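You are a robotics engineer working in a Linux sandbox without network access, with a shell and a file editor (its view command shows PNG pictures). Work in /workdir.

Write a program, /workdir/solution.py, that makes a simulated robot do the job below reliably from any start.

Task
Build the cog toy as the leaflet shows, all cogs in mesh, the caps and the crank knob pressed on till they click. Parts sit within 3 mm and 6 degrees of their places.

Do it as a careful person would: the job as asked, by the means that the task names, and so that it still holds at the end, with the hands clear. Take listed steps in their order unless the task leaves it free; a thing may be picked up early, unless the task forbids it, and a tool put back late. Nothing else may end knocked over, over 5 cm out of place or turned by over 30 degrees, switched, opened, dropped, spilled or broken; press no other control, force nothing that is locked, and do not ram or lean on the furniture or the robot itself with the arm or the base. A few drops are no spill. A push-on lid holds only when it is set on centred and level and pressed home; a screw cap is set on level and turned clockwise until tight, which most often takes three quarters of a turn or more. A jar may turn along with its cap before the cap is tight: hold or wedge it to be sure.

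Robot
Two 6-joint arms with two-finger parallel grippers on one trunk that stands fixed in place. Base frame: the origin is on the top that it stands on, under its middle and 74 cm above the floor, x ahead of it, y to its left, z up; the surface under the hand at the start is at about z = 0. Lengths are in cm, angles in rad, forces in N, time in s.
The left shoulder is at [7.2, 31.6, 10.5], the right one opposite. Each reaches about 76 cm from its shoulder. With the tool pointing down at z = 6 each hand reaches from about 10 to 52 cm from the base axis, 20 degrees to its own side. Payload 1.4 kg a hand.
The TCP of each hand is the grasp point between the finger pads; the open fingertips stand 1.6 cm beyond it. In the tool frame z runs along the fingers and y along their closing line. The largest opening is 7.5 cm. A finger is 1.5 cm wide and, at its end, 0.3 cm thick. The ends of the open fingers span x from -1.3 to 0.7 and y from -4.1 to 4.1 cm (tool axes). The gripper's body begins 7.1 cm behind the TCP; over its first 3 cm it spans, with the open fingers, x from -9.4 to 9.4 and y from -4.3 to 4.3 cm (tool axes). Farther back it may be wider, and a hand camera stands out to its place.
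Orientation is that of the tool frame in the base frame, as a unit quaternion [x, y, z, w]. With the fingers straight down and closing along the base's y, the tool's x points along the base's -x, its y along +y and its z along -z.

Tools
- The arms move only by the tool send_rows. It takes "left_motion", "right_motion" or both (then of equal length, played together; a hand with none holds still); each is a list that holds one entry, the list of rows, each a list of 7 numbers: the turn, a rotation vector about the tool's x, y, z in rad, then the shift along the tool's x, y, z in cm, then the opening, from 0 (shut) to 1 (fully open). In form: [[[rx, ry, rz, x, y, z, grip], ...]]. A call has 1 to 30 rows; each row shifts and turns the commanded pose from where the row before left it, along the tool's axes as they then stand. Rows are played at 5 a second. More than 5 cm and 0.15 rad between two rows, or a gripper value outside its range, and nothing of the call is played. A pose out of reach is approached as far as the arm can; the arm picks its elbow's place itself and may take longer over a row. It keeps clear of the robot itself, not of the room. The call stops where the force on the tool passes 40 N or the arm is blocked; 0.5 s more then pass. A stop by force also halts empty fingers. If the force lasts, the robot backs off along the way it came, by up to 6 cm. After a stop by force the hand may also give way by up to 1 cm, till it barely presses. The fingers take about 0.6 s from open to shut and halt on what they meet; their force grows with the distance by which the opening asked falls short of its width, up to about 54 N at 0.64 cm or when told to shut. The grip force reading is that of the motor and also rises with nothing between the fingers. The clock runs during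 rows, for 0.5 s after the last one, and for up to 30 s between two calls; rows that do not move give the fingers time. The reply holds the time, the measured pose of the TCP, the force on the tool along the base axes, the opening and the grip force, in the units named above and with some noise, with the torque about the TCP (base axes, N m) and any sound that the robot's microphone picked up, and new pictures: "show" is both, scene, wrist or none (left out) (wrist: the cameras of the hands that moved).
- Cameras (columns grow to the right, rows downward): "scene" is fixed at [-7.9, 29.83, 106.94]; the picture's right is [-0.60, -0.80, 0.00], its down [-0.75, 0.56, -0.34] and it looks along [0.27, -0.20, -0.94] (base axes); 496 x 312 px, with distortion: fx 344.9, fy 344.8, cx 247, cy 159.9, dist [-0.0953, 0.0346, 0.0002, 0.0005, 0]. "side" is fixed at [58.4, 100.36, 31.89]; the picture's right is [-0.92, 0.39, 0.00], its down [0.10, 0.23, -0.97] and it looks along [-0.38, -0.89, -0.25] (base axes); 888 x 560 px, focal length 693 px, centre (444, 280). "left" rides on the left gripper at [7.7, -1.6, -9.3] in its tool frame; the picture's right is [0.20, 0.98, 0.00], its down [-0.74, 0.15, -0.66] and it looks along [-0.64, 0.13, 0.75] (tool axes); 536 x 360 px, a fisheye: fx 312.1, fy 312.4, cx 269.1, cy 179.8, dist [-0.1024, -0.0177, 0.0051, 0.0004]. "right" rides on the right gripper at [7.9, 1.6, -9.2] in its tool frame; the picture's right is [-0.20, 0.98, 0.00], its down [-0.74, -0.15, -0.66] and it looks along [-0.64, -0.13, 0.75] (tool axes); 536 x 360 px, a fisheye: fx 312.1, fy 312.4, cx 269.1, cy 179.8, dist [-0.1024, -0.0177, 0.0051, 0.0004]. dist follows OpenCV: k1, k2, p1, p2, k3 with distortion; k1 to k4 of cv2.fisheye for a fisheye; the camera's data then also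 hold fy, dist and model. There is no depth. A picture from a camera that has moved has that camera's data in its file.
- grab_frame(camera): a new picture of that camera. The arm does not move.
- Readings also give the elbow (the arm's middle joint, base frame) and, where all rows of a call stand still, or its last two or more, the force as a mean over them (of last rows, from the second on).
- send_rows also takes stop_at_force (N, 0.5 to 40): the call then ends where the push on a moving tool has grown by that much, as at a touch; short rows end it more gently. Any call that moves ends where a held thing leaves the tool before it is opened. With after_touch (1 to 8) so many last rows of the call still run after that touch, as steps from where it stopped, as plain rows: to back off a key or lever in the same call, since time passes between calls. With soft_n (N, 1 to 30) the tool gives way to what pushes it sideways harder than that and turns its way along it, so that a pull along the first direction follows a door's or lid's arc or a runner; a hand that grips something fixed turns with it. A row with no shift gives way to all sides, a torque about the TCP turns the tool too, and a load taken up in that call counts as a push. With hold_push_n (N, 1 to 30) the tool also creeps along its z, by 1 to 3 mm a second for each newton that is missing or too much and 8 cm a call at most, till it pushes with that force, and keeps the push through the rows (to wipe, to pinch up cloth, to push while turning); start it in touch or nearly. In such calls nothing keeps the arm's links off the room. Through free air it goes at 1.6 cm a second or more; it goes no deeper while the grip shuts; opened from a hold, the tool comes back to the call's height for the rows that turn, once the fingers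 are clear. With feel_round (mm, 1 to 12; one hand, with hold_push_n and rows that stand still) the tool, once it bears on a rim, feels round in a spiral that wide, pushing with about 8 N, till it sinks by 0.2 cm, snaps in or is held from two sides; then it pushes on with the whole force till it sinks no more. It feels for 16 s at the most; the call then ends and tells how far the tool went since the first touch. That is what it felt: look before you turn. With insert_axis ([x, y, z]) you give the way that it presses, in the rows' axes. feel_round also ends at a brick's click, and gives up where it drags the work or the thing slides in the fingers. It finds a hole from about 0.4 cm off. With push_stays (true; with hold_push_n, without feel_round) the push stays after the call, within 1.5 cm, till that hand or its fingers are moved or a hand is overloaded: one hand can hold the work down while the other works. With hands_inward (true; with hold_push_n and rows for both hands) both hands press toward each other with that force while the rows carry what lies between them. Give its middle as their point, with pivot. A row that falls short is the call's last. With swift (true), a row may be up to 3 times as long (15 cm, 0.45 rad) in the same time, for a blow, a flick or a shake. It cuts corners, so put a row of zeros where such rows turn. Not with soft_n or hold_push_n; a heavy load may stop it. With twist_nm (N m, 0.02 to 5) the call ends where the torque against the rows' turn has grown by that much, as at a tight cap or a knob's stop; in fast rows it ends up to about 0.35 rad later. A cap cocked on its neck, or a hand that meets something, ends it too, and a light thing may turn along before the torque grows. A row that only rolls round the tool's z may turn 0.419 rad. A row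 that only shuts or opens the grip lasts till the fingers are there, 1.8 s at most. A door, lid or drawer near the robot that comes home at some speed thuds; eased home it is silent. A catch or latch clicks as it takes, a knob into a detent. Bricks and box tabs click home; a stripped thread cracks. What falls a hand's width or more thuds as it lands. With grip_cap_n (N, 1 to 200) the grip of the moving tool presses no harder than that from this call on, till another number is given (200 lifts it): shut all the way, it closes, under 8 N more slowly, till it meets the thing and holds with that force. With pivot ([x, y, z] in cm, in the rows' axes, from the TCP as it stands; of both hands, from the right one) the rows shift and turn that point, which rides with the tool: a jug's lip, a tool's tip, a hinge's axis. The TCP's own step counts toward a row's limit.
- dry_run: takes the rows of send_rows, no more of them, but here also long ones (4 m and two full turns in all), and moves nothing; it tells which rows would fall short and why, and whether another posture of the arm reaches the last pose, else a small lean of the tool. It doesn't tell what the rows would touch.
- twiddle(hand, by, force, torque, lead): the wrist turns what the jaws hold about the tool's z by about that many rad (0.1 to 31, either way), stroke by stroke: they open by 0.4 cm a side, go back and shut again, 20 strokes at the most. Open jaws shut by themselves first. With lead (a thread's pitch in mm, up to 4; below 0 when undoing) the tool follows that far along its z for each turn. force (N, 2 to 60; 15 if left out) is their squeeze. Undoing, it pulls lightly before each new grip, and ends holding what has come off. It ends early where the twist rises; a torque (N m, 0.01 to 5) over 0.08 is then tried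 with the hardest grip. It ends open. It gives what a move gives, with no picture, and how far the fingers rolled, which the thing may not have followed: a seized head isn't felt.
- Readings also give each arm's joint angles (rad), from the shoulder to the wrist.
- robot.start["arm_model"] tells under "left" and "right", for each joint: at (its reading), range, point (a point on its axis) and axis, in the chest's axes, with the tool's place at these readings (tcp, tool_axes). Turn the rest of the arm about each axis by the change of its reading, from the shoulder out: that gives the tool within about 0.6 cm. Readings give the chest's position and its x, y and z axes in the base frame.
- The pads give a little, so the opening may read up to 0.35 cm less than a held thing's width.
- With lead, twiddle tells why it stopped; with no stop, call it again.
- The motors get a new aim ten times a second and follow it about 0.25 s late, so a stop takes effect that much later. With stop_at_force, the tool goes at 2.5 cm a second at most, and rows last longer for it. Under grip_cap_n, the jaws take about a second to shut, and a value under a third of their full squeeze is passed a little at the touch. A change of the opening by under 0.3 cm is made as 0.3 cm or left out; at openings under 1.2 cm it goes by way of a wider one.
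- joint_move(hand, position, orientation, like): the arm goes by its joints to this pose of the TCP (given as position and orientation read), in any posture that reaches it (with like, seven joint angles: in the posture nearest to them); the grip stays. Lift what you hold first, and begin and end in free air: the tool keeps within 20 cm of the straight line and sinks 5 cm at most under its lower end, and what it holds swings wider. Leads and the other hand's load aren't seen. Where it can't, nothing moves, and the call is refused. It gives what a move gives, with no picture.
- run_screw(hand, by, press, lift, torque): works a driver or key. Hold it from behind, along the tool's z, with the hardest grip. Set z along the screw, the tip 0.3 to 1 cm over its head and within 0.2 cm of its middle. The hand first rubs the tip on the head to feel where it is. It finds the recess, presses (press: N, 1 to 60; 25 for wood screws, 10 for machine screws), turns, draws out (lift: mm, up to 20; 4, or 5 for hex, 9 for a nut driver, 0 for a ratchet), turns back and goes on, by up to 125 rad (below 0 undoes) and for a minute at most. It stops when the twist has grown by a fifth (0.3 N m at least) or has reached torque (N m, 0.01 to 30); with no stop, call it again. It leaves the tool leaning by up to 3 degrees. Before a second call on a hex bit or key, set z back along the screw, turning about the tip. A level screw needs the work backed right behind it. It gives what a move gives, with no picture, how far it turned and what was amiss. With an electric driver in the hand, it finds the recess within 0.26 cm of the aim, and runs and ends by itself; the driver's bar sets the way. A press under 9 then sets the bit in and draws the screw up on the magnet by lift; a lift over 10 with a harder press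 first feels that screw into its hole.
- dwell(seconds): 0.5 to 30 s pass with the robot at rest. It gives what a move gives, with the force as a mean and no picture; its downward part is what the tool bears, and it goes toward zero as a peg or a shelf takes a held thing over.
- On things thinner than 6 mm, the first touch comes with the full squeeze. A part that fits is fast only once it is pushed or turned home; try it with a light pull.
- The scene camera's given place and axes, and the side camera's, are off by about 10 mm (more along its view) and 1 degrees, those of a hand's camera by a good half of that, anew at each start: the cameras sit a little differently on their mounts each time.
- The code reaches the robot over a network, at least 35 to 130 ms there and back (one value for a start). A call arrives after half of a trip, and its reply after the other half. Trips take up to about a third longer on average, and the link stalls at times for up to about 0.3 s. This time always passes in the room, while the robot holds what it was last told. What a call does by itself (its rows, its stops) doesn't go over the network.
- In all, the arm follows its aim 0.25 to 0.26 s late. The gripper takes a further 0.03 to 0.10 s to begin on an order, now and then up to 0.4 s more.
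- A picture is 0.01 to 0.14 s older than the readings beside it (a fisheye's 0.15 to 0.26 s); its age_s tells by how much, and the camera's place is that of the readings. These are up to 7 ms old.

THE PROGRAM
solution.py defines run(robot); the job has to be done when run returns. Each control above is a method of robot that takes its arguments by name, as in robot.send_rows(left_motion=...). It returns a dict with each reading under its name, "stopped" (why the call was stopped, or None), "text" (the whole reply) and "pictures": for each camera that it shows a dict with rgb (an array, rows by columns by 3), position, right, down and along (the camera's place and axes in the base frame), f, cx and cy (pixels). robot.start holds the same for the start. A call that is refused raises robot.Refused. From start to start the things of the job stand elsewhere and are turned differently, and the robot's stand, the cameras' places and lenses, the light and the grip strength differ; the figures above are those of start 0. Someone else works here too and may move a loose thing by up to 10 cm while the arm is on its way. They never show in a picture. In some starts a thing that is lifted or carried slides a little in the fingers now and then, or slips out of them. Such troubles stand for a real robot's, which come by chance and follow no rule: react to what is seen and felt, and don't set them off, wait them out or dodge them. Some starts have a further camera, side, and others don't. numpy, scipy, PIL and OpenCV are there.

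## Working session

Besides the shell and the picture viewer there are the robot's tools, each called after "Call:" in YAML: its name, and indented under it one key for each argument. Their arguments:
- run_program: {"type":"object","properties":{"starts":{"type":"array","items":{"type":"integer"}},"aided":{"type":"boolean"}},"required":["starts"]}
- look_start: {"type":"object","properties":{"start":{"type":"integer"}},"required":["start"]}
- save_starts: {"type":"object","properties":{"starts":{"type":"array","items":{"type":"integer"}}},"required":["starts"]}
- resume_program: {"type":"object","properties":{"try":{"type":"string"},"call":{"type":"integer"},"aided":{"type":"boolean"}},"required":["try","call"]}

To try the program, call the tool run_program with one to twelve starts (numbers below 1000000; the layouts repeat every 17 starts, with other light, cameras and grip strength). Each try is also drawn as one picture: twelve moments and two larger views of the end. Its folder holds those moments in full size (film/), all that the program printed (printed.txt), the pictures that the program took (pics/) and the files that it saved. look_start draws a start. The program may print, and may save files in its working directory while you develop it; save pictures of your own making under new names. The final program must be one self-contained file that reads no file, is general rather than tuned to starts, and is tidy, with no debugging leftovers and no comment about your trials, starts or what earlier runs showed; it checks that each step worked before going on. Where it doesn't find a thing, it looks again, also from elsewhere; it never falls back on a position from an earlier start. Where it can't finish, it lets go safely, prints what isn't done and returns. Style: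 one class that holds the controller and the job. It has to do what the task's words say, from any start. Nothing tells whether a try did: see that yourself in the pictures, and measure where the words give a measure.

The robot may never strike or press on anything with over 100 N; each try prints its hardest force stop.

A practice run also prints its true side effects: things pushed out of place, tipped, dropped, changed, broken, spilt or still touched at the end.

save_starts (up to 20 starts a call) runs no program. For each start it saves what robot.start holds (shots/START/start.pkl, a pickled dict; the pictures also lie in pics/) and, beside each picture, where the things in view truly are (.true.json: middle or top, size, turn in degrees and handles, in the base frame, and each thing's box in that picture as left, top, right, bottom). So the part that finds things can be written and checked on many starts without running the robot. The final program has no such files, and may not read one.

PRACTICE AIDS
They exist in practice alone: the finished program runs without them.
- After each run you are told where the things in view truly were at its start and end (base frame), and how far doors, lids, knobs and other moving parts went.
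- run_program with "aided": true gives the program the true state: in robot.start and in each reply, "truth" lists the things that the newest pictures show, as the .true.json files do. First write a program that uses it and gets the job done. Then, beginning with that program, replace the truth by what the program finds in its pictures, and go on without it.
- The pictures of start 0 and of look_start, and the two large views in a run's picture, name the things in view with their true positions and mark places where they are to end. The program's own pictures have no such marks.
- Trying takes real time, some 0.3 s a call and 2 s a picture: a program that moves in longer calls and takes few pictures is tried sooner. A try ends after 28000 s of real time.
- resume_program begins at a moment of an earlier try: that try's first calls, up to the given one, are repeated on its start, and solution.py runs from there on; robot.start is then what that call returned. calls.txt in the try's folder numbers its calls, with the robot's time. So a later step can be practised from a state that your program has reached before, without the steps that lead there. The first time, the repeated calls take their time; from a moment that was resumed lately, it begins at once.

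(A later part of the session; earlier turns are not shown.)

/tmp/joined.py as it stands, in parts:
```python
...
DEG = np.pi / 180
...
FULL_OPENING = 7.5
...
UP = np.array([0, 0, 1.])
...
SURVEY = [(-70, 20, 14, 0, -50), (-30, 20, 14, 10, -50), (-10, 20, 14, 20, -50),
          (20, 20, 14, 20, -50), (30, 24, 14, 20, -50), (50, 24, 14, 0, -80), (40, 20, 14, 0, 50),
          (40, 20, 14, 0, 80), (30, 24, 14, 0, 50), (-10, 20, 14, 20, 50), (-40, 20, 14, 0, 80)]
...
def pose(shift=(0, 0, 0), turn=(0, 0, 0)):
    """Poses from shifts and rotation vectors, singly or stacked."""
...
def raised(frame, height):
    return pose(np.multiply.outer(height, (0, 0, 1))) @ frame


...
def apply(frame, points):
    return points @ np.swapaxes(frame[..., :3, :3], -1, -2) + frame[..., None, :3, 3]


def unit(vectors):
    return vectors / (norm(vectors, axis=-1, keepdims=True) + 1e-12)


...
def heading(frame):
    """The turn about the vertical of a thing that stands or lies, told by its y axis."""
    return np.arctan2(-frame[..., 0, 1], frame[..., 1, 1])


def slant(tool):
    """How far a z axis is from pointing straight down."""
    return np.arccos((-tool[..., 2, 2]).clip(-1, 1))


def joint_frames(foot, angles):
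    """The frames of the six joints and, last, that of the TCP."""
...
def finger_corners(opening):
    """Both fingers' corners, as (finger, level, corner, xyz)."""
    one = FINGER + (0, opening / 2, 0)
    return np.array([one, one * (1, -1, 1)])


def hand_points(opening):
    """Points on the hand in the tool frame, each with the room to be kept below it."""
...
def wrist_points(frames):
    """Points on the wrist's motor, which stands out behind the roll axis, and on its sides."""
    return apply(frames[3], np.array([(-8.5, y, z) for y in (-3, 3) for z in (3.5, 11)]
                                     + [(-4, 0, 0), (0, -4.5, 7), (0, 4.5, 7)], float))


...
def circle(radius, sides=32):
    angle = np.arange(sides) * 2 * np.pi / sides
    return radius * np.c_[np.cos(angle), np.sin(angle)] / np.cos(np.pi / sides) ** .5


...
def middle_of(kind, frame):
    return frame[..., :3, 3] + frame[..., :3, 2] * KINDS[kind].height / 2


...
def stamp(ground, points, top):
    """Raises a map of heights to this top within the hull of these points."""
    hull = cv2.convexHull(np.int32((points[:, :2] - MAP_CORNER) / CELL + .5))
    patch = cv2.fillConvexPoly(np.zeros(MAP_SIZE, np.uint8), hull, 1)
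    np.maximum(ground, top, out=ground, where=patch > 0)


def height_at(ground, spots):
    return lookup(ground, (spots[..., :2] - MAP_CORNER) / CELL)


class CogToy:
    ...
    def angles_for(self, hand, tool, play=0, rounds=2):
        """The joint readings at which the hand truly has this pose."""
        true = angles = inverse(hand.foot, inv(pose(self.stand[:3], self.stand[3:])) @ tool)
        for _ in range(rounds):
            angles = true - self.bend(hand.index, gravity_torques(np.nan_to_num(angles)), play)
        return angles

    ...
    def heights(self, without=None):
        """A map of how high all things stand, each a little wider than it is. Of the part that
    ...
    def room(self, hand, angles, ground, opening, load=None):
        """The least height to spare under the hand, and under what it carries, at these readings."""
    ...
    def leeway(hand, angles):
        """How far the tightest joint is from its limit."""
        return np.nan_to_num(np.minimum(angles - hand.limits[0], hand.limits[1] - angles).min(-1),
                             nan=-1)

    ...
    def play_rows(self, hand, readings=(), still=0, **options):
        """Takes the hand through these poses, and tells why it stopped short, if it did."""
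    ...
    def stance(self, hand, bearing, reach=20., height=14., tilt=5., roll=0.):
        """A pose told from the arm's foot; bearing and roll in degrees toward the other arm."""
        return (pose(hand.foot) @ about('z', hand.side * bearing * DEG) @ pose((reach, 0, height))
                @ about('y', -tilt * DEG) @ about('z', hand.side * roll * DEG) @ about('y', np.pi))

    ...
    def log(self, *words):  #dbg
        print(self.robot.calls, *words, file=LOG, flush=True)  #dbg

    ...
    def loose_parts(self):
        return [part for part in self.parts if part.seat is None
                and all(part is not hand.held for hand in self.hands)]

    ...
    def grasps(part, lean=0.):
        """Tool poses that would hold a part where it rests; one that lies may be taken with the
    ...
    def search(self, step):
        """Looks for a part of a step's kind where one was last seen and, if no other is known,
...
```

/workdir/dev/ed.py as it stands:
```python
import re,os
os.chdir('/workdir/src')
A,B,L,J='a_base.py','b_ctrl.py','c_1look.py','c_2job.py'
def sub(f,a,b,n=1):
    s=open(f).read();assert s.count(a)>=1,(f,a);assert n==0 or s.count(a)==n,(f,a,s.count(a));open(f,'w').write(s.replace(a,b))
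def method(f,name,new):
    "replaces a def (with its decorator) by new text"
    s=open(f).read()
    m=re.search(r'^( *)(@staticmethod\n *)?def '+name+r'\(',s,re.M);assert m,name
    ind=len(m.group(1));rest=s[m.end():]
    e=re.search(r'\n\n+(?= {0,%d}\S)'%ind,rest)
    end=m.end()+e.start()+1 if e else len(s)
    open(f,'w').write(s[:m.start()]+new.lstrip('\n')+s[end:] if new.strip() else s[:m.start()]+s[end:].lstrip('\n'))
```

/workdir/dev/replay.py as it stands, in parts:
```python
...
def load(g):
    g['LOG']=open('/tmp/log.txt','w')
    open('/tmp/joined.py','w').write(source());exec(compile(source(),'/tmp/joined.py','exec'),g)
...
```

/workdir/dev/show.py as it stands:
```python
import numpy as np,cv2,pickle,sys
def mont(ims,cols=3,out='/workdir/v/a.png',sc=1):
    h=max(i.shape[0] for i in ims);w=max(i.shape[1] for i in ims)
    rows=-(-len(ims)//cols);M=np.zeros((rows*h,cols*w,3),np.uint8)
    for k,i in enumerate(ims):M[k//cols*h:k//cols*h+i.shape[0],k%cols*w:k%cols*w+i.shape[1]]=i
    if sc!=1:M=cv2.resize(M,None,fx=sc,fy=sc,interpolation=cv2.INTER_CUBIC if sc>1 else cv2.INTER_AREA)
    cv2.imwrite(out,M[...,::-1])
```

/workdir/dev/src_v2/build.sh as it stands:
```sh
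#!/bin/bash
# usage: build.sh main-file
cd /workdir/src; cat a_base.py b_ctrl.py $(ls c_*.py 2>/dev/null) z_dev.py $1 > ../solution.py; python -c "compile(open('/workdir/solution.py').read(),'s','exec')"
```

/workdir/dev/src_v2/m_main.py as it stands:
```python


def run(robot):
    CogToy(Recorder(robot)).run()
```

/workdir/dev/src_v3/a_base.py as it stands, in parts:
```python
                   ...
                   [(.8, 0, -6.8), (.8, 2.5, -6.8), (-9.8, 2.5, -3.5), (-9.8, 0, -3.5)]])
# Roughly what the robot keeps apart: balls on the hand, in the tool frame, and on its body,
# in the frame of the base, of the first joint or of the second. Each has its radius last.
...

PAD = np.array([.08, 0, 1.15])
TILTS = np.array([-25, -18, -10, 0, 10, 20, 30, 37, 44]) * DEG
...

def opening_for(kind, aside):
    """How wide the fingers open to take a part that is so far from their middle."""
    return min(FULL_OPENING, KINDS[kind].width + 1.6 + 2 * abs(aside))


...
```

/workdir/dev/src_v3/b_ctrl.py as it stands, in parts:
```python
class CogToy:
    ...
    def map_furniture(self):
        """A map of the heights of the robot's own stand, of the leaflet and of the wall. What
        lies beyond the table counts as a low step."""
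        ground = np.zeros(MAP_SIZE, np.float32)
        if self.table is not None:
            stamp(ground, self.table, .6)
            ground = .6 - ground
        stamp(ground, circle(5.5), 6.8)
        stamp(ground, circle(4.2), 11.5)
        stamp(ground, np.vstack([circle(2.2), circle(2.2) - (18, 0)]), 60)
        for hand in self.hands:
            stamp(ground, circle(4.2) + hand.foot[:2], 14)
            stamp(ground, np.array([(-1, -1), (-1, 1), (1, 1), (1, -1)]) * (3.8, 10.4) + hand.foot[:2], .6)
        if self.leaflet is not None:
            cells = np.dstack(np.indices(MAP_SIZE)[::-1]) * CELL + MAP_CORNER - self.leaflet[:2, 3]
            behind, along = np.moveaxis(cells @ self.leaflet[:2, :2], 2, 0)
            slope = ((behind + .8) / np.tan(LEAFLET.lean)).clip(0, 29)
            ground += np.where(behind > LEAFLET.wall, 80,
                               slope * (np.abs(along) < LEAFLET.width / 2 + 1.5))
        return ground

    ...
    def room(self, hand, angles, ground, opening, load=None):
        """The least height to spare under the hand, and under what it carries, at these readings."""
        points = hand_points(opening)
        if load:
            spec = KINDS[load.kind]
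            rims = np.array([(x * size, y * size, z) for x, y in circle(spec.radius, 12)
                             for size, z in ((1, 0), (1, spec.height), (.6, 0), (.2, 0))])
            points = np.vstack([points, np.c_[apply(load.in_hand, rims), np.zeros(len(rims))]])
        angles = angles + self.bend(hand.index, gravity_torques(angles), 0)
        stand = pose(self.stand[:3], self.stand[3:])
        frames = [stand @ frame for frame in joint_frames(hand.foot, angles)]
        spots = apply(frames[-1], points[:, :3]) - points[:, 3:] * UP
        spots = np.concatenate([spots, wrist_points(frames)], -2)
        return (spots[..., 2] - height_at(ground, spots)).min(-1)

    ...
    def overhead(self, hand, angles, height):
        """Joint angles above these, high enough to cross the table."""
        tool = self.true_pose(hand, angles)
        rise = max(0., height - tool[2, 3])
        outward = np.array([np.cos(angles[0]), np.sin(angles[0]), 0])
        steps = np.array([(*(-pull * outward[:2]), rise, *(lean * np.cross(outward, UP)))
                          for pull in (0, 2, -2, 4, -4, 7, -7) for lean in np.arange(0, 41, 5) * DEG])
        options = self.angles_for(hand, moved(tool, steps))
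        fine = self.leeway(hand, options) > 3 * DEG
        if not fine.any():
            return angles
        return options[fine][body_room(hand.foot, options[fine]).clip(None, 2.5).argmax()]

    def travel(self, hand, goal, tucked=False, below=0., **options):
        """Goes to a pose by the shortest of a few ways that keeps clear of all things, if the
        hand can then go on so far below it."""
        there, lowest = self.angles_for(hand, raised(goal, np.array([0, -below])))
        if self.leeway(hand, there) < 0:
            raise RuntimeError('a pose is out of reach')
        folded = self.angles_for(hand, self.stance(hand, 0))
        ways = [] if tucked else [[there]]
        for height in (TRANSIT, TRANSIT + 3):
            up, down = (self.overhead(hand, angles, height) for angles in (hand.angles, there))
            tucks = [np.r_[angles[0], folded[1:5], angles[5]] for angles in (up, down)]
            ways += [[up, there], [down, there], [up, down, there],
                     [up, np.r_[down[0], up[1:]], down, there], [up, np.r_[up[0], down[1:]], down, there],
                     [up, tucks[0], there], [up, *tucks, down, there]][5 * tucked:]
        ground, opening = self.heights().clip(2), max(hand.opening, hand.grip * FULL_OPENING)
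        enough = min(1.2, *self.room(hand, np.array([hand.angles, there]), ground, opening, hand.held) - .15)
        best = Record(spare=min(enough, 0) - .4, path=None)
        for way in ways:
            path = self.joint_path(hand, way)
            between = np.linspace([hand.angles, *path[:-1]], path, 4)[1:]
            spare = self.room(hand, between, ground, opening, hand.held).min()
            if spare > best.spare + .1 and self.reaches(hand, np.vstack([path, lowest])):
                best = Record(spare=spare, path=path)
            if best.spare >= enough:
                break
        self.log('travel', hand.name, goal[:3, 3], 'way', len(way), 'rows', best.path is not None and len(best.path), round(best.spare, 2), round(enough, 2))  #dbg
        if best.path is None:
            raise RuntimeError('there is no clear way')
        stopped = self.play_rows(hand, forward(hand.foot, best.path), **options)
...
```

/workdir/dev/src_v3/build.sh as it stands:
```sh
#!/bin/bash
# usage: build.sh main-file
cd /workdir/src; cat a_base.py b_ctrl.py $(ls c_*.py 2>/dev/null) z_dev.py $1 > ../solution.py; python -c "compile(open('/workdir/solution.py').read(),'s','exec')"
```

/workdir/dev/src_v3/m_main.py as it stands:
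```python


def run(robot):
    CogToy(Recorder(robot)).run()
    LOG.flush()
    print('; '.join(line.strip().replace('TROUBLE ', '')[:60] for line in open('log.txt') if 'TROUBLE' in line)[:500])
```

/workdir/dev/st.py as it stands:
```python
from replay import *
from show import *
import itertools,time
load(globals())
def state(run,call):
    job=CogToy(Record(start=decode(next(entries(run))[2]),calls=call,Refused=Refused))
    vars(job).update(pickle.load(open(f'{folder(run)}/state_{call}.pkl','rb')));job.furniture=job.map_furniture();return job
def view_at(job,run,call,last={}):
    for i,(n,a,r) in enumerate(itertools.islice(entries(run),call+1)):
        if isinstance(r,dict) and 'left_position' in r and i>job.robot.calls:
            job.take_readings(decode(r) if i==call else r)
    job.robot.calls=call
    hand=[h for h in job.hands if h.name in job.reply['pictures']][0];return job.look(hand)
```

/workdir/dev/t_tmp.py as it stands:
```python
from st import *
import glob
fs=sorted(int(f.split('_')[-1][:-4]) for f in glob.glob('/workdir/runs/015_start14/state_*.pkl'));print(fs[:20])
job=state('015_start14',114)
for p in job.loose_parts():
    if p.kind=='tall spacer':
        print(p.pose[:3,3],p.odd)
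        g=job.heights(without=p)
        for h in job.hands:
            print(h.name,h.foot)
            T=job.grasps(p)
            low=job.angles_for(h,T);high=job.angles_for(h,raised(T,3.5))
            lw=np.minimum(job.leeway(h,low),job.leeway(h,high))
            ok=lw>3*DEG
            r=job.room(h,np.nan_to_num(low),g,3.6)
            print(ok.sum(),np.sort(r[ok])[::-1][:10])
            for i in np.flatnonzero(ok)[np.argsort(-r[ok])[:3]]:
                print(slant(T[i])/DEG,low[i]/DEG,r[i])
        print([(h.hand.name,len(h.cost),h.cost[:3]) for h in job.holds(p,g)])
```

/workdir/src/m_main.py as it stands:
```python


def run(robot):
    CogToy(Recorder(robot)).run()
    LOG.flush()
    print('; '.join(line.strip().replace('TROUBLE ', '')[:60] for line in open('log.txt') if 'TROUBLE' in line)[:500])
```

View /workdir/v/a.png

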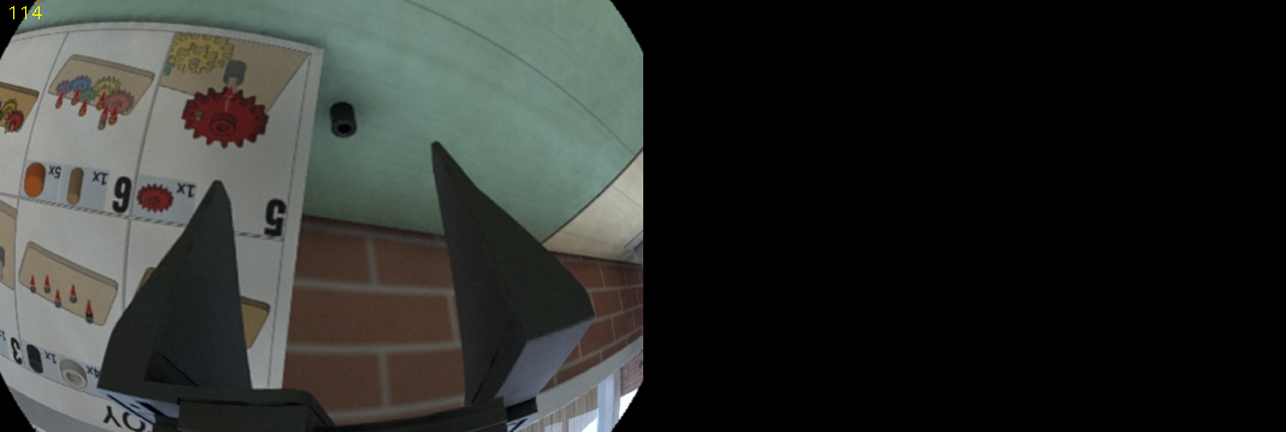

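```bash
cd /workdir/dev; sed -i "s/state('015_start14',114)/state('015_start14',97)/" t_tmp.py; python t_tmp.py
```

```text
[44, 50, 63, 70, 79, 86, 97, 103, 112, 114, 116, 118, 120, 122, 124, 126, 128, 130, 132, 134]
[53.76 -2.97  0.  ] False
left [ 6. 30.  0.]
15 [ -2.54  -4.44  -6.4   -6.5   -8.8   -8.9   -8.93 -10.1  -10.82 -10.89]
44.00000000000001 [-29.    45.27  70.37  23.78  20.    24.39] -2.5350708233603516
44.00000000000001 [-31.55  42.4   76.1   17.31   8.18  10.71] -4.436478656787983
44.00000000000001 [-34.33  41.79  77.26  16.06  -4.28  -2.2 ] -6.399111718713833
right [  6. -30.   0.]
27 [ -4.44  -6.4   -8.8   -8.9  -10.49 -10.82 -10.9  -11.15 -11.55 -11.71]
24.99999999999993 [  42.27   56.63   50.03   61.49   23.6  -108.62] -4.435093336308126
44.00000000000001 [39.68 54.56 50.67 52.39 40.48 63.61] -6.399279426859797
44.00000000000001 [38.37 44.64 70.04 31.48 33.61 44.97] -8.802503006845026
[]
```

```bash
cd /workdir/dev; cat > t_tmp.py <<'E'
from st import *
job=state('015_start14',97)
print(job.leaflet[:2,3],heading(job.leaflet)/DEG)
for p in job.loose_parts():
    if p.kind=='tall spacer':
        g=job.heights(without=p)
        for h in job.hands:
          for lean in (0,-15,15,-30,30):
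            T=job.grasps(p,lean*DEG)
            low=job.angles_for(h,T);high=job.angles_for(h,raised(T,3.5))
            lw=np.minimum(job.leeway(h,low),job.leeway(h,high))
            ok=lw>3*DEG
            r=job.room(h,np.nan_to_num(low),g,3.6)
            print(h.name,lean,ok.sum(),np.sort(r[ok])[::-1][:4])
            for i in np.flatnonzero(ok)[np.argsort(-r[ok])[:2]]:
                pts=hand_points(3.6);sp=apply(T[i],pts[:,:3])-pts[:,3:]*UP
                rr=sp[:,2]-height_at(g,sp)
                print('   ',round(slant(T[i])/DEG),low[i]/DEG,round(r[i],1),pts[rr.argmin()],sp[rr.argmin()])
E
python t_tmp.py; python - <<'E'
import json,glob
for f in glob.glob('/workdir/shots/14/pics/*.true.json'):
    t=json.load(open(f)); t=t if isinstance(t,list) else t.get('things',t)
    print(f[-20:],[(o['name'],o['centre'],o['size'],o['yaw']) for o in t if 'leaf' in o['name']])
E
```

```text
[ 48. -28.] -0.0
left 0 15 [-2.54 -4.44 -6.4  -6.5 ]
    44 [-29.    45.27  70.37  23.78  20.    24.39] -2.5 [-7.8 -1.8 -3.3  0.6] [53.43 -6.1   9.83]
    44 [-31.55  42.4   76.1   17.31   8.18  10.71] -4.4 [-9.8 -1.8 -3.5  0.6] [55.15 -7.01 11.36]
left -15 23 [0.46 0.46 0.46 0.36]
    33 [-32.53  49.93  58.24  37.88  -5.78 -34.11] 0.5 [0.7 2.1 1.6 0. ] [53.49 -1.12  0.46]
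    40 [-34.02  44.31  70.87  25.3  -10.8  -34.72] 0.5 [0.7 2.1 1.6 0. ] [53.58 -1.13  0.46]
left 15 23 [-4.22 -4.45 -5.67 -6.41]
    46 [-25.52  55.04  51.44  48.74  39.79  77.91] -4.2 [-7.8  4.2 -3.3  0.6] [54.79 -5.95 10.6 ]
    46 [-27.52  46.18  69.26  28.69  31.18  59.33] -4.5 [-8.8   4.25 -3.4   0.6 ] [55.36 -6.23 11.35]
left -30 48 [-0.05 -0.05 -0.05 -0.05]
    35 [-21.77  64.07  38.57  55.64  27.56 -65.86] -0.0 [-0.6  2.1  1.6  0. ] [53.09 -1.54 -0.05]
    35 [-23.17  51.07  64.19  36.07  20.62 -82.43] -0.0 [-0.6  2.1  1.6  0. ] [52.74 -1.76 -0.05]
left 30 47 [-0.05 -0.05 -0.35 -0.35]
    46 [-26.04  47.98  66.78  37.19  38.19  95.65] -0.0 [ 0.7 -2.1  1.6  0. ] [52.64 -2.03 -0.05]
    41 [-26.14  54.23  52.82  53.96  37.11 112.15] -0.0 [ 0.7 -2.1  1.6  0. ] [52.97 -1.7  -0.05]
right 0 27 [-4.44 -6.4  -8.8  -8.9 ]
    25 [  42.27   56.63   50.03   61.49   23.6  -108.62] -4.4 [ 9.4  3.  -8.   0.6] [56.13 -7.91 13.33]
    44 [39.68 54.56 50.67 52.39 40.48 63.61] -6.4 [-9.8 -1.8 -3.5  0.6] [56.15 -6.52 11.36]
right -15 43 [ 0.46  0.46 -0.52 -4.47]
    40 [38.95 54.06 51.25 47.14 32.39 27.78] 0.5 [0.7 2.1 1.6 0. ] [53.58 -1.13  0.46]
    46 [41.07 59.58 42.44 55.56 42.74 43.51] 0.5 [ 9.4  3.  -8.   0.6] [42.03  3.47  0.46]
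right 15 43 [-5.67 -7.84 -8.44 -9.8 ]
    46 [39.85 48.73 62.79 45.02 42.31 84.1 ] -5.7 [-2.77 -2.55 -0.58  0.44] [51.98 -5.87  3.75]
    40 [37.49 48.11 61.81 46.05 34.48 82.01] -7.8 [-9.8  1.8 -3.5  0.6] [56.74 -7.17 10.9 ]
right -30 53 [-0.05 -0.05 -0.05 -0.05]
    35 [ 43.63  56.43  53.1   48.5   29.83 -60.5 ] -0.1 [-0.6  2.1  1.6  0. ] [52.19 -2.84 -0.05]
    31 [ 40.18  58.09  44.99  51.86  23.62 -26.14] -0.1 [0.7 2.1 1.6 0. ] [52.17 -2.63 -0.05]
right 30 55 [-2.97 -4.99 -6.97 -7.35]
    51 [ 41.81  46.38  70.8   40.39  48.81 106.49] -3.0 [-8.8   4.25 -3.4   0.6 ] [54.41 -6.3  11.35]
    46 [ 39.53  42.62  75.95  34.57  41.09 101.87] -5.0 [-7.8  4.2 -3.3  0.6] [55.06 -6.38 10.32]
s/000_side.true.json []
/000_scene.true.json []
/000_right.true.json []
s/000_left.true.json []
```

```bash
cd /workdir/runs; grep -h '== .* held .* board' 014_*/log.txt 015_*/log.txt | awk '{k=$3; t=$NF; if (t>=12) print k, t}' | sort | uniq -c | tr '\n' ';'; echo; cd ../dev; cat t_ball.py | head -70; cat t_p3.py; cat t_plan.py
```

```text
      1 blue 12;      1 blue 20;      4 cap 12;      1 cap 13;      2 cap 18;      4 cap 20;      1 cap 21;      1 cap 25;      2 green 12;      1 green 20;      1 knob 12;      1 knob 63;      1 knob 64;      2 purple 12;      2 purple 20;      6 short 12;      1 short 13;      1 short 14;      1 short 15;      1 short 18;      1 short 19;      3 short 20;
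from st import *
feet={'left':np.array([6,30,0.]),'right':np.array([6,-30,0.])}
S=[]
for f,op in(('013_start3',3.),('017_start11',None)):
  for n,own,tool,grip,text in pickle.load(open(f'/workdir/runs/{f}/dry.pkl','rb')):
    if 'short' in text and 'meet' not in text: continue
    if 'row 2' in text or 'row 1 ' in text or 'row 1,' in text: continue
    S.append((feet[n],1 if n=='right' else -1,inverse(feet[n],tool),op or grip,'short' not in text,own,op is None))
foot,side,Q,op,ok,own,new=(np.array([s[i] for s in S]) for i in range(7))
print(len(S),ok.mean())
F=joint_frames(foot,Q);I=np.broadcast_to(np.eye(4),F[0].shape)
old=body_room(foot,Q);print('old acc',max(((old>t)==ok)[new].mean() for t in np.arange(-1,2,.25)))
# moving balls: frame, finger sign, x y z r
M=[(6,1,0,.3,.3,1.2),(6,-1,0,-.3,.3,1.2),(6,1,-1.5,1,-3.5,2.5),(6,-1,-1.5,-1,-3.5,2.5),(6,0,-2.7,0,-7.3,4.5),(6,0,-6.7,0,-7,4),(6,0,8.2,1.6,-10,2),(6,0,4,1,-10,1.5),(6,0,-4.4,0,-13,4),(3,0,-5,0,7,5),(3,0,0,0,5,5)]
Bd=[(-1,-1.3,0,2.6,5.7),(-1,-13.8,0,1.4,10.7),(-1,-1.4,0,10,3.5),(-1,-4,0,18,2.5),(-1,-8,0,28,3),(-2,0,0,2,4.5),(0,0,0,-4,4),(0,2,0,0,4),(1,0,0,5,3.4),(1,0,0,12,3),(1,0,0,20,3)]
m=np.array([b[2:] for b in M],float);b=np.array([x[1:] for x in Bd],float);m0,b0=m.copy(),b.copy()
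fm=np.stack([F[x[0]] for x in M],1);fb=np.stack([I if x[0]==-1 else pose(foot) if x[0]==-2 else F[x[0]] for x in Bd],1)
mir=np.stack([1+0*side,side,1+0*side],1)[:,None];fs=np.array([x[1] for x in M])
def ev(m,b,T):
    lm=(m[:,:3]+(fs[None]*op[:,None]/2)[...,None]*(0,1,0))*mir
    pm=np.einsum('nkij,nkj->nki',fm[...,:3,:3],lm)+fm[...,:3,3];pb=np.einsum('nkij,kj->nki',fb[...,:3,:3],b[:,:3])+fb[...,:3,3]
    d=pm[:,:,None]-pb[:,None];L=norm(d,axis=-1);g=L-m[:,3,None]-b[:,3]
    lo=g.min((1,2));w=np.exp(-(g-lo[:,None,None])/T);s=w.sum((1,2));w/=s[:,None,None]
    return lo,lo-T*np.log(s),w,d/L[...,None]
vm,vb,sm,sb=0*m,0*b,0*m,0*b
for it in range(700):
    T=max(.08,.6*(1-it/400));lo,soft,w,u=ev(m,b,T);k=max(.3,1-it/400)
    p=1/(1+np.exp(-(soft/k).clip(-30,30)));pe=.01+.93*p
    dl=-(ok/pe-(~ok)/(1-pe))*.93*p*(1-p)/k*(1+new)
    W=w*dl[:,None,None];gp=(W[...,None]*u)
    gm=np.c_[(np.einsum('nkij,nki->nkj',fm[...,:3,:3],gp.sum(2))*mir).sum(0),-W.sum((0,2))]+(m-m0)/1.5**2*2
    gb=np.c_[-np.einsum('nkij,nki->kj',fb[...,:3,:3],gp.sum(1)),-W.sum((0,1))]+(b-b0)/1.5**2*2;gb[:,1]=0
    for P,g,v,s in((m,gm,vm,sm),(b,gb,vb,sb)):
        v[:]=.9*v+.1*g;s[:]=.99*s+.01*g*g;P-=.04*(1-it/750)*v/(np.sqrt(s/(1-.99**(it+1)))+1e-6)
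print('acc',((lo>0)==ok)[new].mean(),((lo>0)==ok)[~new].mean())
use=w[np.abs(lo)<1].sum(0)
for x,r,c in zip(M,m,use.sum(1)):print(x[:2],r.round(1),round(c))
for x,r,c in zip(Bd,b,use.sum(0)):print(x[0],r.round(1),round(c))
for o in(1,0):print([(a,round(float(ok[(own==o)&(lo>a)&(lo<=a+.5)].mean()),2)) for a in np.arange(-1.5,3,.5).tolist()])
import t_plan
from t_plan import *
for run in sys.argv[1:]:
    t_plan.LOG=open(f'/tmp/plan_{run}.txt','w')
    call=min(int(f.split('_')[-1][:-4]) for f in glob.glob(folder(run)+'/state_*.pkl'))
    job=Fake(Record(start=decode(next(entries(run))[2]),calls=0,checkpoint=lambda j:0,Refused=Refused))
    vars(job).update(pickle.load(open(f'{folder(run)}/state_{call}.pkl','rb')));job.furniture=job.map_furniture()
    job.parts=[p for p in job.parts if p.looks>.8]
    for p in job.parts:p.balked=False
    t=time.time();job.run();print(run,'picks',job.moves,'robot s',round(job.rows/5),'cpu',round(time.time()-t),flush=True)
from replay import *
import time
import replay
_src=replay.source
replay.source=lambda:_src().replace('def inverse(foot, tool):','def inverse(foot, tool, most=.97):').replace('np.abs(cosine) < .97','np.abs(cosine) < most')
load(globals())
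def things(start):
    T={}
    for s in (start,start+17):
        for f in glob.glob(f'/workdir/shots/{s}/pics/*.true.json'):
            for t in json.load(open(f))['things']: T[t['name'],round(t['centre'][0]),round(t['centre'][1])]=t
        if s==start and len(T)>=18:break
    return list(T.values())
class Fake(CogToy):
    rows=0;moves=0
    def play_rows(s,hand,readings=(),still=0,**o):
        readings=np.reshape(readings,(-1,4,4));s.rows+=len(readings)+still+2.5;s.robot.calls+=1
        if len(readings):
            q=inverse(hand.foot,readings,.999);assert np.isfinite(q).all() and s.leeway(hand,q).min()>-.01,('limit',q)
            hand.reading=readings[-1];hand.angles=q[-1]
        hand.opening=hand.grip*7.5 or s.width
        if hand.held: hand.held.pose=s.tool(hand)@hand.held.in_hand
        s.reply={hand.name+"_force":0,"time":s.rows/5}
    def look(s,hand):return Record(hand=hand)
    def measure_loose(s,v,part):s.width=KINDS[part.kind].width;s.moves+=1;return True
    def measure_held(s,v,p):pass
    def register(s,*a):pass
    def locate_board(s,v):return s.board.pose
    def sits(s,v,p):return True
    def press(s,*a):return True
    def reaches(s,h,path):return body_room(h.foot,path).min()>-.5
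def make(start,rng):
    st=pickle.load(open(f'/workdir/shots/{start}/start.pkl','rb'))
    job=Fake(Record(start=st,calls=0,checkpoint=lambda j:0,Refused=Refused))
    T=things(start)
    for t in T:
        n=t['name'].replace('axle ','').replace('crank ','');c=np.array(t['centre'])*(1,1,0)
        if n=='cog board':job.board=Record(pose=pose(c,t['yaw']*DEG*UP))
        elif n=='leaflet':
            F=pose(c,(t['yaw']+90)*DEG*UP)@pose((-8.7,0,0));job.leaflet=F;job.furniture=job.map_furniture()
        elif n in KINDS:
            if any(p.kind==n and norm(middle_of(n,p.pose)[:2]-c[:2])<2 for p in job.parts):continue
            job.parts.append(Record(kind=n,pose=resting(n,c,t['yaw']*DEG,np.pi/2*(n=='knob')),odd=False,looks=5,mark=None,seat=None,in_hand=None,gripped=None,balked=False,votes=0))
    need=[s.kind for s in STEPS]
    for p in job.parts:need.remove(p.kind)
    for n in need:
        room=cv2.distanceTransform(np.uint8(job.heights()<.3),cv2.DIST_L2,5)*CELL
        while True:
            c=np.array([rng.uniform(5,55),rng.uniform(-60,60),0])
            if height_at(room,c)>KINDS[n].radius+3 and min(norm(c-h.foot) for h in job.hands)<55:break
        job.parts.append(Record(kind=n,pose=resting(n,c,rng.uniform(0,6.3),np.pi/2*(n=='knob')),odd=False,looks=5,mark=None,seat=None,in_hand=None,gripped=None,balked=False,votes=0))
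    for h in job.hands:
        h.angles=job.angles_for(h,job.stance(h,-45,19));h.reading=forward(h.foot,h.angles)
    return job,need
if __name__=='__main__':
  for start in map(int,sys.argv[1:]):
    LOG=open(f'/tmp/plan{start}.txt','w');job,need=make(start,np.random.default_rng(start));t=time.time()
    job.run();print(start,'invented',need,'leaflet',job.leaflet is not None,'picks',job.moves,'robot s',round(job.rows/5),'cpu',round(time.time()-t),flush=True)
```

```bash
cd /workdir/dev; python - <<'E'
s=open('t_ball.py').read()
s=s.replace("M=[(6,1,0,.3,.3,1.2),(6,-1,0,-.3,.3,1.2),(6,1,-1.5,1,-3.5,2.5),(6,-1,-1.5,-1,-3.5,2.5),(6,0,-2.7,0,-7.3,4.5),(6,0,-6.7,0,-7,4),(6,0,8.2,1.6,-10,2),(6,0,4,1,-10,1.5),(6,0,-4.4,0,-13,4),(3,0,-5,0,7,5),(3,0,0,0,5,5)]",
"M=[(6,1,-.5,.3,0,1.),(6,-1,-.5,-.3,0,1.),(6,1,-.7,1.3,-6,2),(6,-1,-.7,-1.3,-6,2),(6,0,-5.9,0,-8.2,5.4),(6,0,8.5,1.7,-11,2.4),(6,0,3.5,1.6,-10.3,1.5),(3,0,-11,0,6.3,4.7),(3,0,2.4,0,6.4,6.6)]")
s=s.replace("Bd=[(-1,-1.3,0,2.6,5.7),(-1,-13.8,0,1.4,10.7),(-1,-1.4,0,10,3.5),(-1,-4,0,18,2.5),(-1,-8,0,28,3),(-2,0,0,2,4.5),(0,0,0,-4,4),(0,2,0,0,4),(1,0,0,5,3.4),(1,0,0,12,3),(1,0,0,20,3)]",
"Bd=[(-1,-.9,0,.8,6.9),(-1,-15,0,4.3,13.1),(-1,-1.5,0,8.5,3.3),(-1,-4.3,0,17.2,2.7),(-1,-9.5,0,30,3),(0,0,0,-8,3.5),(0,7.4,0,-5.4,1.4),(0,1.6,0,-.8,5.3),(1,-1,0,5.6,4.4),(1,-.3,0,11,3.3)]")
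s=s.replace("    for P,g,v,s in","    gm[7:,1]=0;gm[4,1]=0\n    for i in(0,2):\n        a=(gm[i]+gm[i+1]*(1,-1,1,1))/2;gm[i]=a;gm[i+1]=a*(1,-1,1,1)\n    for P,g,v,s in")
open('t_ball2.py','w').write(s)
E
time python t_ball2.py
```

```text
4745 0.4286617492096944
old acc 0.7664562669071235
acc 0.8575293056807936 0.8626830233478433
(6, 1) [-0.6 -0.  -0.6  1.3] 154
(6, -1) [-0.6  0.  -0.6  1.3] 182
(6, 1) [-0.6  1.8 -5.8  1.6] 165
(6, -1) [-0.6 -1.8 -5.8  1.6] 222
(6, 0) [-5.7  0.  -8.5  5.7] 230
(6, 0) [  8.7   1.9 -12.    2.7] 428
(6, 0) [  3.3   1.6 -10.2   1.5] 19
(3, 0) [-11.4   0.    6.3   4.4] 60
(3, 0) [3.5 0.  6.8 5.5] 43
-1 [-1.1  0.   1.1  6.9] 145
-1 [-15.2   0.    4.3  13.3] 83
-1 [-1.4  0.   8.1  3.5] 102
-1 [-4.4  0.  17.2  2.8] 101
-1 [-9.7  0.  28.7  1.4] 9
0 [-0.   0.  -8.   3.5] 0
0 [ 7.8  0.  -5.3  1.1] 247
0 [ 1.4  0.  -0.9  5.3] 591
1 [-1.4  0.   5.8  4.8] 171
1 [-0.5  0.  10.9  3.4] 55
[(-1.5, 0.02), (-1.0, 0.11), (-0.5, 0.38), (0.0, 0.61), (0.5, 0.78), (1.0, 0.81), (1.5, 0.87), (2.0, 0.9), (2.5, 0.89)]
[(-1.5, 0.07), (-1.0, 0.09), (-0.5, 0.34), (0.0, 0.54), (0.5, 0.62), (1.0, 0.77), (1.5, 0.87), (2.0, 0.81), (2.5, 0.86)]
real	0m23.350s
user	0m23.413s
sys	0m0.108s
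```

```bash
cd /workdir/dev; python - <<'E'
import re,glob,numpy as np,pickle
for s in range(17):
    f=sorted(glob.glob(f'/workdir/runs/01[45]_start{s}/log.txt'))[-1];t=open(f).read()
    tb=np.array(eval(re.search(r'table (\[.*\])',t).group(1)))
    m=re.search(r'leaflet (\S+) \[\s*(\S+)\s+(\S+?)\s*\] (\S+)',t);c=np.array([float(m.group(2)),float(m.group(3))]);a=np.radians(float(m.group(4)))
    n=np.array([np.cos(a),np.sin(a)])
    st=pickle.load(open(f'/workdir/shots/{s}/start.pkl','rb'))
    d=np.sort(tb@n);feet=np.array([(6,30),(6,-30)])
    e=[tb[1]-tb[0],tb[2]-tb[1]];e=min(e,key=lambda v:np.linalg.norm(v));ta=np.degrees(np.arctan(e[1]/e[0]))
    print(s,'leaf',c,round(np.degrees(a)),'table ang',round(ta),'back-leaf',round(d[2:].mean()-c@n),'depth',round(d[2:].mean()-d[:2].mean()),'feet to back',(d[2:].mean()-feet@n).round(),'hands',st['left_position'],st['right_position'])
E
```

```text
0 leaf [53. 22.] 0 table ang -1 back-leaf 24 depth 85 feet to back [70. 70.] hands [19.4, 52.73, 11.61] [39.67, -29.67, 12.17]
1 leaf [53.5 -5. ] 2 table ang 2 back-leaf 21 depth 85 feet to back [68. 70.] hands [39.74, 29.65, 10.68] [39.65, -29.71, 12.2]
2 leaf [53. -7.] 0 table ang 0 back-leaf 21 depth 85 feet to back [68. 68.] hands [39.85, 29.68, 11.37] [39.89, -29.71, 12.18]
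3 leaf [56.  14.5] 0 table ang -1 back-leaf 20 depth 85 feet to back [70. 70.] hands [39.21, 29.63, 11.76] [39.64, -29.69, 12.21]
4 leaf [49.5 -1.5] 0 table ang 0 back-leaf 26 depth 85 feet to back [70. 70.] hands [39.63, 29.7, 11.67] [39.7, -29.68, 12.21]
5 leaf [ 54. -11.] 0 table ang 1 back-leaf 22 depth 84 feet to back [70. 70.] hands [39.67, 29.66, 11.68] [39.57, -29.66, 12.22]
6 leaf [56.5 -3.5] 48 table ang 44 back-leaf 22 depth 83 feet to back [31. 76.] hands [38.7, 22.09, 13.56] [39.69, -29.68, 12.21]
7 leaf [53. -1.] 0 table ang 1 back-leaf 22 depth 85 feet to back [70. 70.] hands [39.76, 29.63, 10.94] [39.68, -29.68, 12.22]
8 leaf [ 52.  -10.5] 4 table ang 2 back-leaf 24 depth 86 feet to back [67. 71.] hands [39.7, 29.68, 11.7] [39.64, -29.7, 12.19]
9 leaf [54.  -4.5] 0 table ang -1 back-leaf 24 depth 86 feet to back [72. 72.] hands [39.64, 29.61, 12.16] [39.69, -29.64, 12.2]
10 leaf [ 55.  -23.5] 0 table ang 0 back-leaf 21 depth 84 feet to back [70. 70.] hands [39.63, 29.68, 11.67] [39.59, -29.62, 12.22]
11 leaf [ 54. -11.] 0 table ang -1 back-leaf 21 depth 85 feet to back [69. 69.] hands [39.69, 29.71, 11.7] [39.75, -29.66, 12.17]
12 leaf [54. 17.] 0 table ang -1 back-leaf 20 depth 85 feet to back [68. 68.] hands [39.82, 29.68, 11.72] [39.85, -29.64, 12.14]
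13 leaf [53.  1.] 4 table ang 1 back-leaf 22 depth 85 feet to back [67. 71.] hands [39.79, 29.69, 10.48] [39.61, -29.67, 12.23]
14 leaf [ 48. -28.] 0 table ang -2 back-leaf 22 depth 86 feet to back [64. 64.] hands [39.68, 29.72, 11.67] [39.85, -29.68, 12.16]
15 leaf [54.  -9.5] 4 table ang 1 back-leaf 21 depth 84 feet to back [66. 70.] hands [39.77, 29.66, 11.68] [39.66, -29.67, 12.24]
16 leaf [54.5  6. ] 0 table ang -2 back-leaf 22 depth 85 feet to back [71. 71.] hands [39.56, 29.7, 12.08] [39.74, -29.71, 12.25]
```

```bash
cd /workdir/dev; python - <<'E'
import sys;sys.path.insert(0,'/workdir/dev')
from ed import *
s=open(A).read()
a=s.index('# Roughly what the robot keeps apart');b=s.index('PAD = np')
s=s[:a]+'''# Roughly what the robot keeps apart, as balls with their radius last: those on a finger, the
# right hand and the wrist from those on the base, the arm's first joint and its second.
FINGER_BALLS = np.array([(-.6, 0, -.6, 1.3), (-.6, 1.8, -5.8, 1.6)])
HAND_BALLS = np.array([(-5.7, 0, -8.5, 5.7), (8.7, 1.9, -12, 2.7), (3.3, 1.6, -10.2, 1.5)])
WRIST_BALLS = np.array([(-11.4, 0, 6.3, 4.4), (3.5, 0, 6.8, 5.5)])
BODY_BALLS = [np.array([(-1.1, 0, 1.1, 6.9), (-15.2, 0, 4.3, 13.3), (-1.4, 0, 8.1, 3.5),
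                        (-4.4, 0, 17.2, 2.8), (-9.7, 0, 28.7, 2.5)]),
              np.array([(7.8, 0, -5.3, 1.1), (1.4, 0, -.9, 5.3)]),
              np.array([(-1.4, 0, 5.8, 4.8), (-.5, 0, 10.9, 3.4)])]

'''+s[b:]
open(A,'w').write(s)
method(A,'body_room','''
def body_room(hand, angles, opening):
    """About how much nearer the robot would let the hand come to its body."""
    frames, finger = joint_frames(hand.foot, angles), FINGER_BALLS + (0, opening / 2, 0, 0)
    own = np.vstack([finger, finger * (1, -1, 1, 1), HAND_BALLS * (1, hand.side, 1, 1)])
    centres = np.concatenate([apply(frames[-1], own[:, :3]), apply(frames[3], WRIST_BALLS[:, :3])], -2)
    radii = np.vstack([own, WRIST_BALLS])[:, 3:]
    return np.min([(norm(centres[..., None, :] - apply(frame, balls[:, :3])[..., None, :, :], axis=-1)
                    - radii - balls[:, 3]).min((-1, -2))
                   for frame, balls in zip([np.eye(4), *frames], BODY_BALLS)], 0)
''')
method(A,'hand_points','''
def hand_points(opening, side):
    """Points on the hand in the tool frame, each with the room to be kept below it."""
    corners = finger_corners(opening)
    flank = np.linspace(corners[:, :, 1], corners[:, :, 2], 4, axis=2)
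    corners = np.concatenate([corners[:, :, [0, 3]], flank], 2)
    edges = np.linspace(corners[:, :-1], corners[:, 1:], 4, endpoint=False).reshape(-1, 3)
    camera = [(x, side * y, z) for x, z in ((9.4, -8), (6.5, -7.6), (9.4, -10.5)) for y in (.2, 3)]
    body = [(x, y, z) for x, z in ((-9.4, -9), (0, -7.3)) for y in (-4.2, 0, 4.2)]
    points = np.vstack([edges, corners[:, -1].reshape(-1, 3), camera, body])
    return np.c_[points, (.2 * (1.6 - points[:, 2])).clip(0, .6)]
''')
method(A,'opening_for','''
def clamped(kind, frame):
    """Where a part at this pose in the tool frame comes to lie as the fingers shut on it."""
    axis, middle = frame[..., :3, 2], middle_of(kind, frame)
    square = unit(axis * np.where(np.abs(axis[..., 1:2]) > .7, (0, 1, 0), (1, 0, 1)))
    return pose(middle * (1, 0, 1), np.cross(axis, square)) @ pose(-middle) @ frame
''')
sub(B,'stamp(ground, circle(4.2) + hand.foot[:2], 14)','stamp(ground, circle(3.4) + hand.foot[:2], 14)')
sub(B,'points = hand_points(opening)','points = hand_points(opening, hand.side)')
sub(B,'body_room(hand.foot, options[fine]).clip(None, 2.5)','body_room(hand, options[fine], hand.opening).clip(None, 2)')
sub(B,'''        folded = self.angles_for''','''        if not hand.held and abs(hand.grip * FULL_OPENING - hand.opening) > .5:
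            self.play_rows(hand, still=1)
        folded = self.angles_for''')
sub(B,'''        ground, opening = self.heights().clip(2), max(hand.opening, hand.grip * FULL_OPENING)
        enough = min(1.2, *self.room(hand, np.array([hand.angles, there]), ground, opening, hand.held) - .15)
''','''        ground, ends = self.heights().clip(2), np.array([hand.angles, there])
        enough = min(1.2, *self.room(hand, ends, ground, hand.opening, hand.held) - .15)
''')
sub(B,'spare = self.room(hand, between, ground, opening, hand.held).min()','spare = self.room(hand, between, ground, hand.opening, hand.held).min()')
E
cd ../src; ./build.sh m_main.py; cd ../dev; cat > t_tmp.py <<'E'
from st import *
job=state('015_start6',407)
h=job.hands[0]
for st in [(-45,19,14,5,0),(-45,18,14,10,0),(-45,17,14,10,0),(-45,18,14,10,30),(-45,18,14,10,-30),(-45,17,14,10,-50),(-25,19,14,5,0),(-15,19,14,5,0),(-70,18,14,0,-50),(-40,18,14,0,80)]+SURVEY:
    q=job.angles_for(h,job.stance(h,*st));w=wrist_points(joint_frames(h.foot,q))
    print(st,'body',body_room(h,q,7.5).round(1),'leeway',(job.leeway(h,q)/DEG).round(),'radius',norm(w[:,:2]-h.foot[:2],axis=1).max().round(1),'wall',((w[:,:2]-h.foot[:2])@(.71,.7)).max().round(1),'room',job.room(h,q,job.heights(),7.5).round(1))
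E
python t_tmp.py
```

```text
(-45, 19, 14, 5, 0) body 4.6 leeway 11.0 radius 30.5 wall 30.3 room -62.4
(-45, 18, 14, 10, 0) body 3.8 leeway 14.0 radius 28.3 wall 28.1 room -61.5
(-45, 17, 14, 10, 0) body 3.3 leeway 13.0 radius 27.3 wall 27.1 room -51.0
(-45, 18, 14, 10, 30) body 4.9 leeway 14.0 radius 27.9 wall 27.8 room -61.6
(-45, 18, 14, 10, -30) body 6.8 leeway 14.0 radius 27.8 wall 27.7 room -61.6
(-45, 17, 14, 10, -50) body 6.9 leeway 12.0 radius 26.0 wall 25.9 room -61.2
(-25, 19, 14, 5, 0) body 4.7 leeway 11.0 radius 30.6 wall 29.6 room -62.4
(-15, 19, 14, 5, 0) body 4.7 leeway 11.0 radius 30.7 wall 27.9 room -62.3
(-70, 18, 14, 0, -50) body 7.9 leeway 6.0 radius 29.1 wall 25.9 room 11.8
(-40, 18, 14, 0, 80) body 7.2 leeway 5.0 radius 27.9 wall 27.2 room -53.0
(-70, 20, 14, 0, -50) body 9.8 leeway 7.0 radius 31.1 wall 27.6 room -63.8
(-30, 20, 14, 10, -50) body 9.7 leeway 15.0 radius 29.0 wall 29.0 room -62.0
(-10, 20, 14, 20, -50) body 8.8 leeway 22.0 radius 26.6 wall 25.3 room 11.3
(20, 20, 14, 20, -50) body 8.8 leeway 22.0 radius 26.7 wall 18.4 room 11.3
(30, 24, 14, 20, -50) body 11.9 leeway 26.0 radius 30.5 wall 15.7 room 11.3
(50, 24, 14, 0, -80) body 11.9 leeway 8.0 radius 33.6 wall 7.3 room 12.4
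(40, 20, 14, 0, 50) body 9.7 leeway 7.0 radius 31.5 wall 3.9 room 12.4
(40, 20, 14, 0, 80) body 9.0 leeway 7.0 radius 29.6 wall 2.8 room 12.4
(30, 24, 14, 0, 50) body 11.8 leeway 8.0 radius 35.5 wall 8.8 room 12.4
(-10, 20, 14, 20, 50) body 7.6 leeway 22.0 radius 26.7 wall 20.6 room 11.3
(-40, 20, 14, 0, 80) body 9.0 leeway 7.0 radius 29.8 wall 29.1 room -53.0
```

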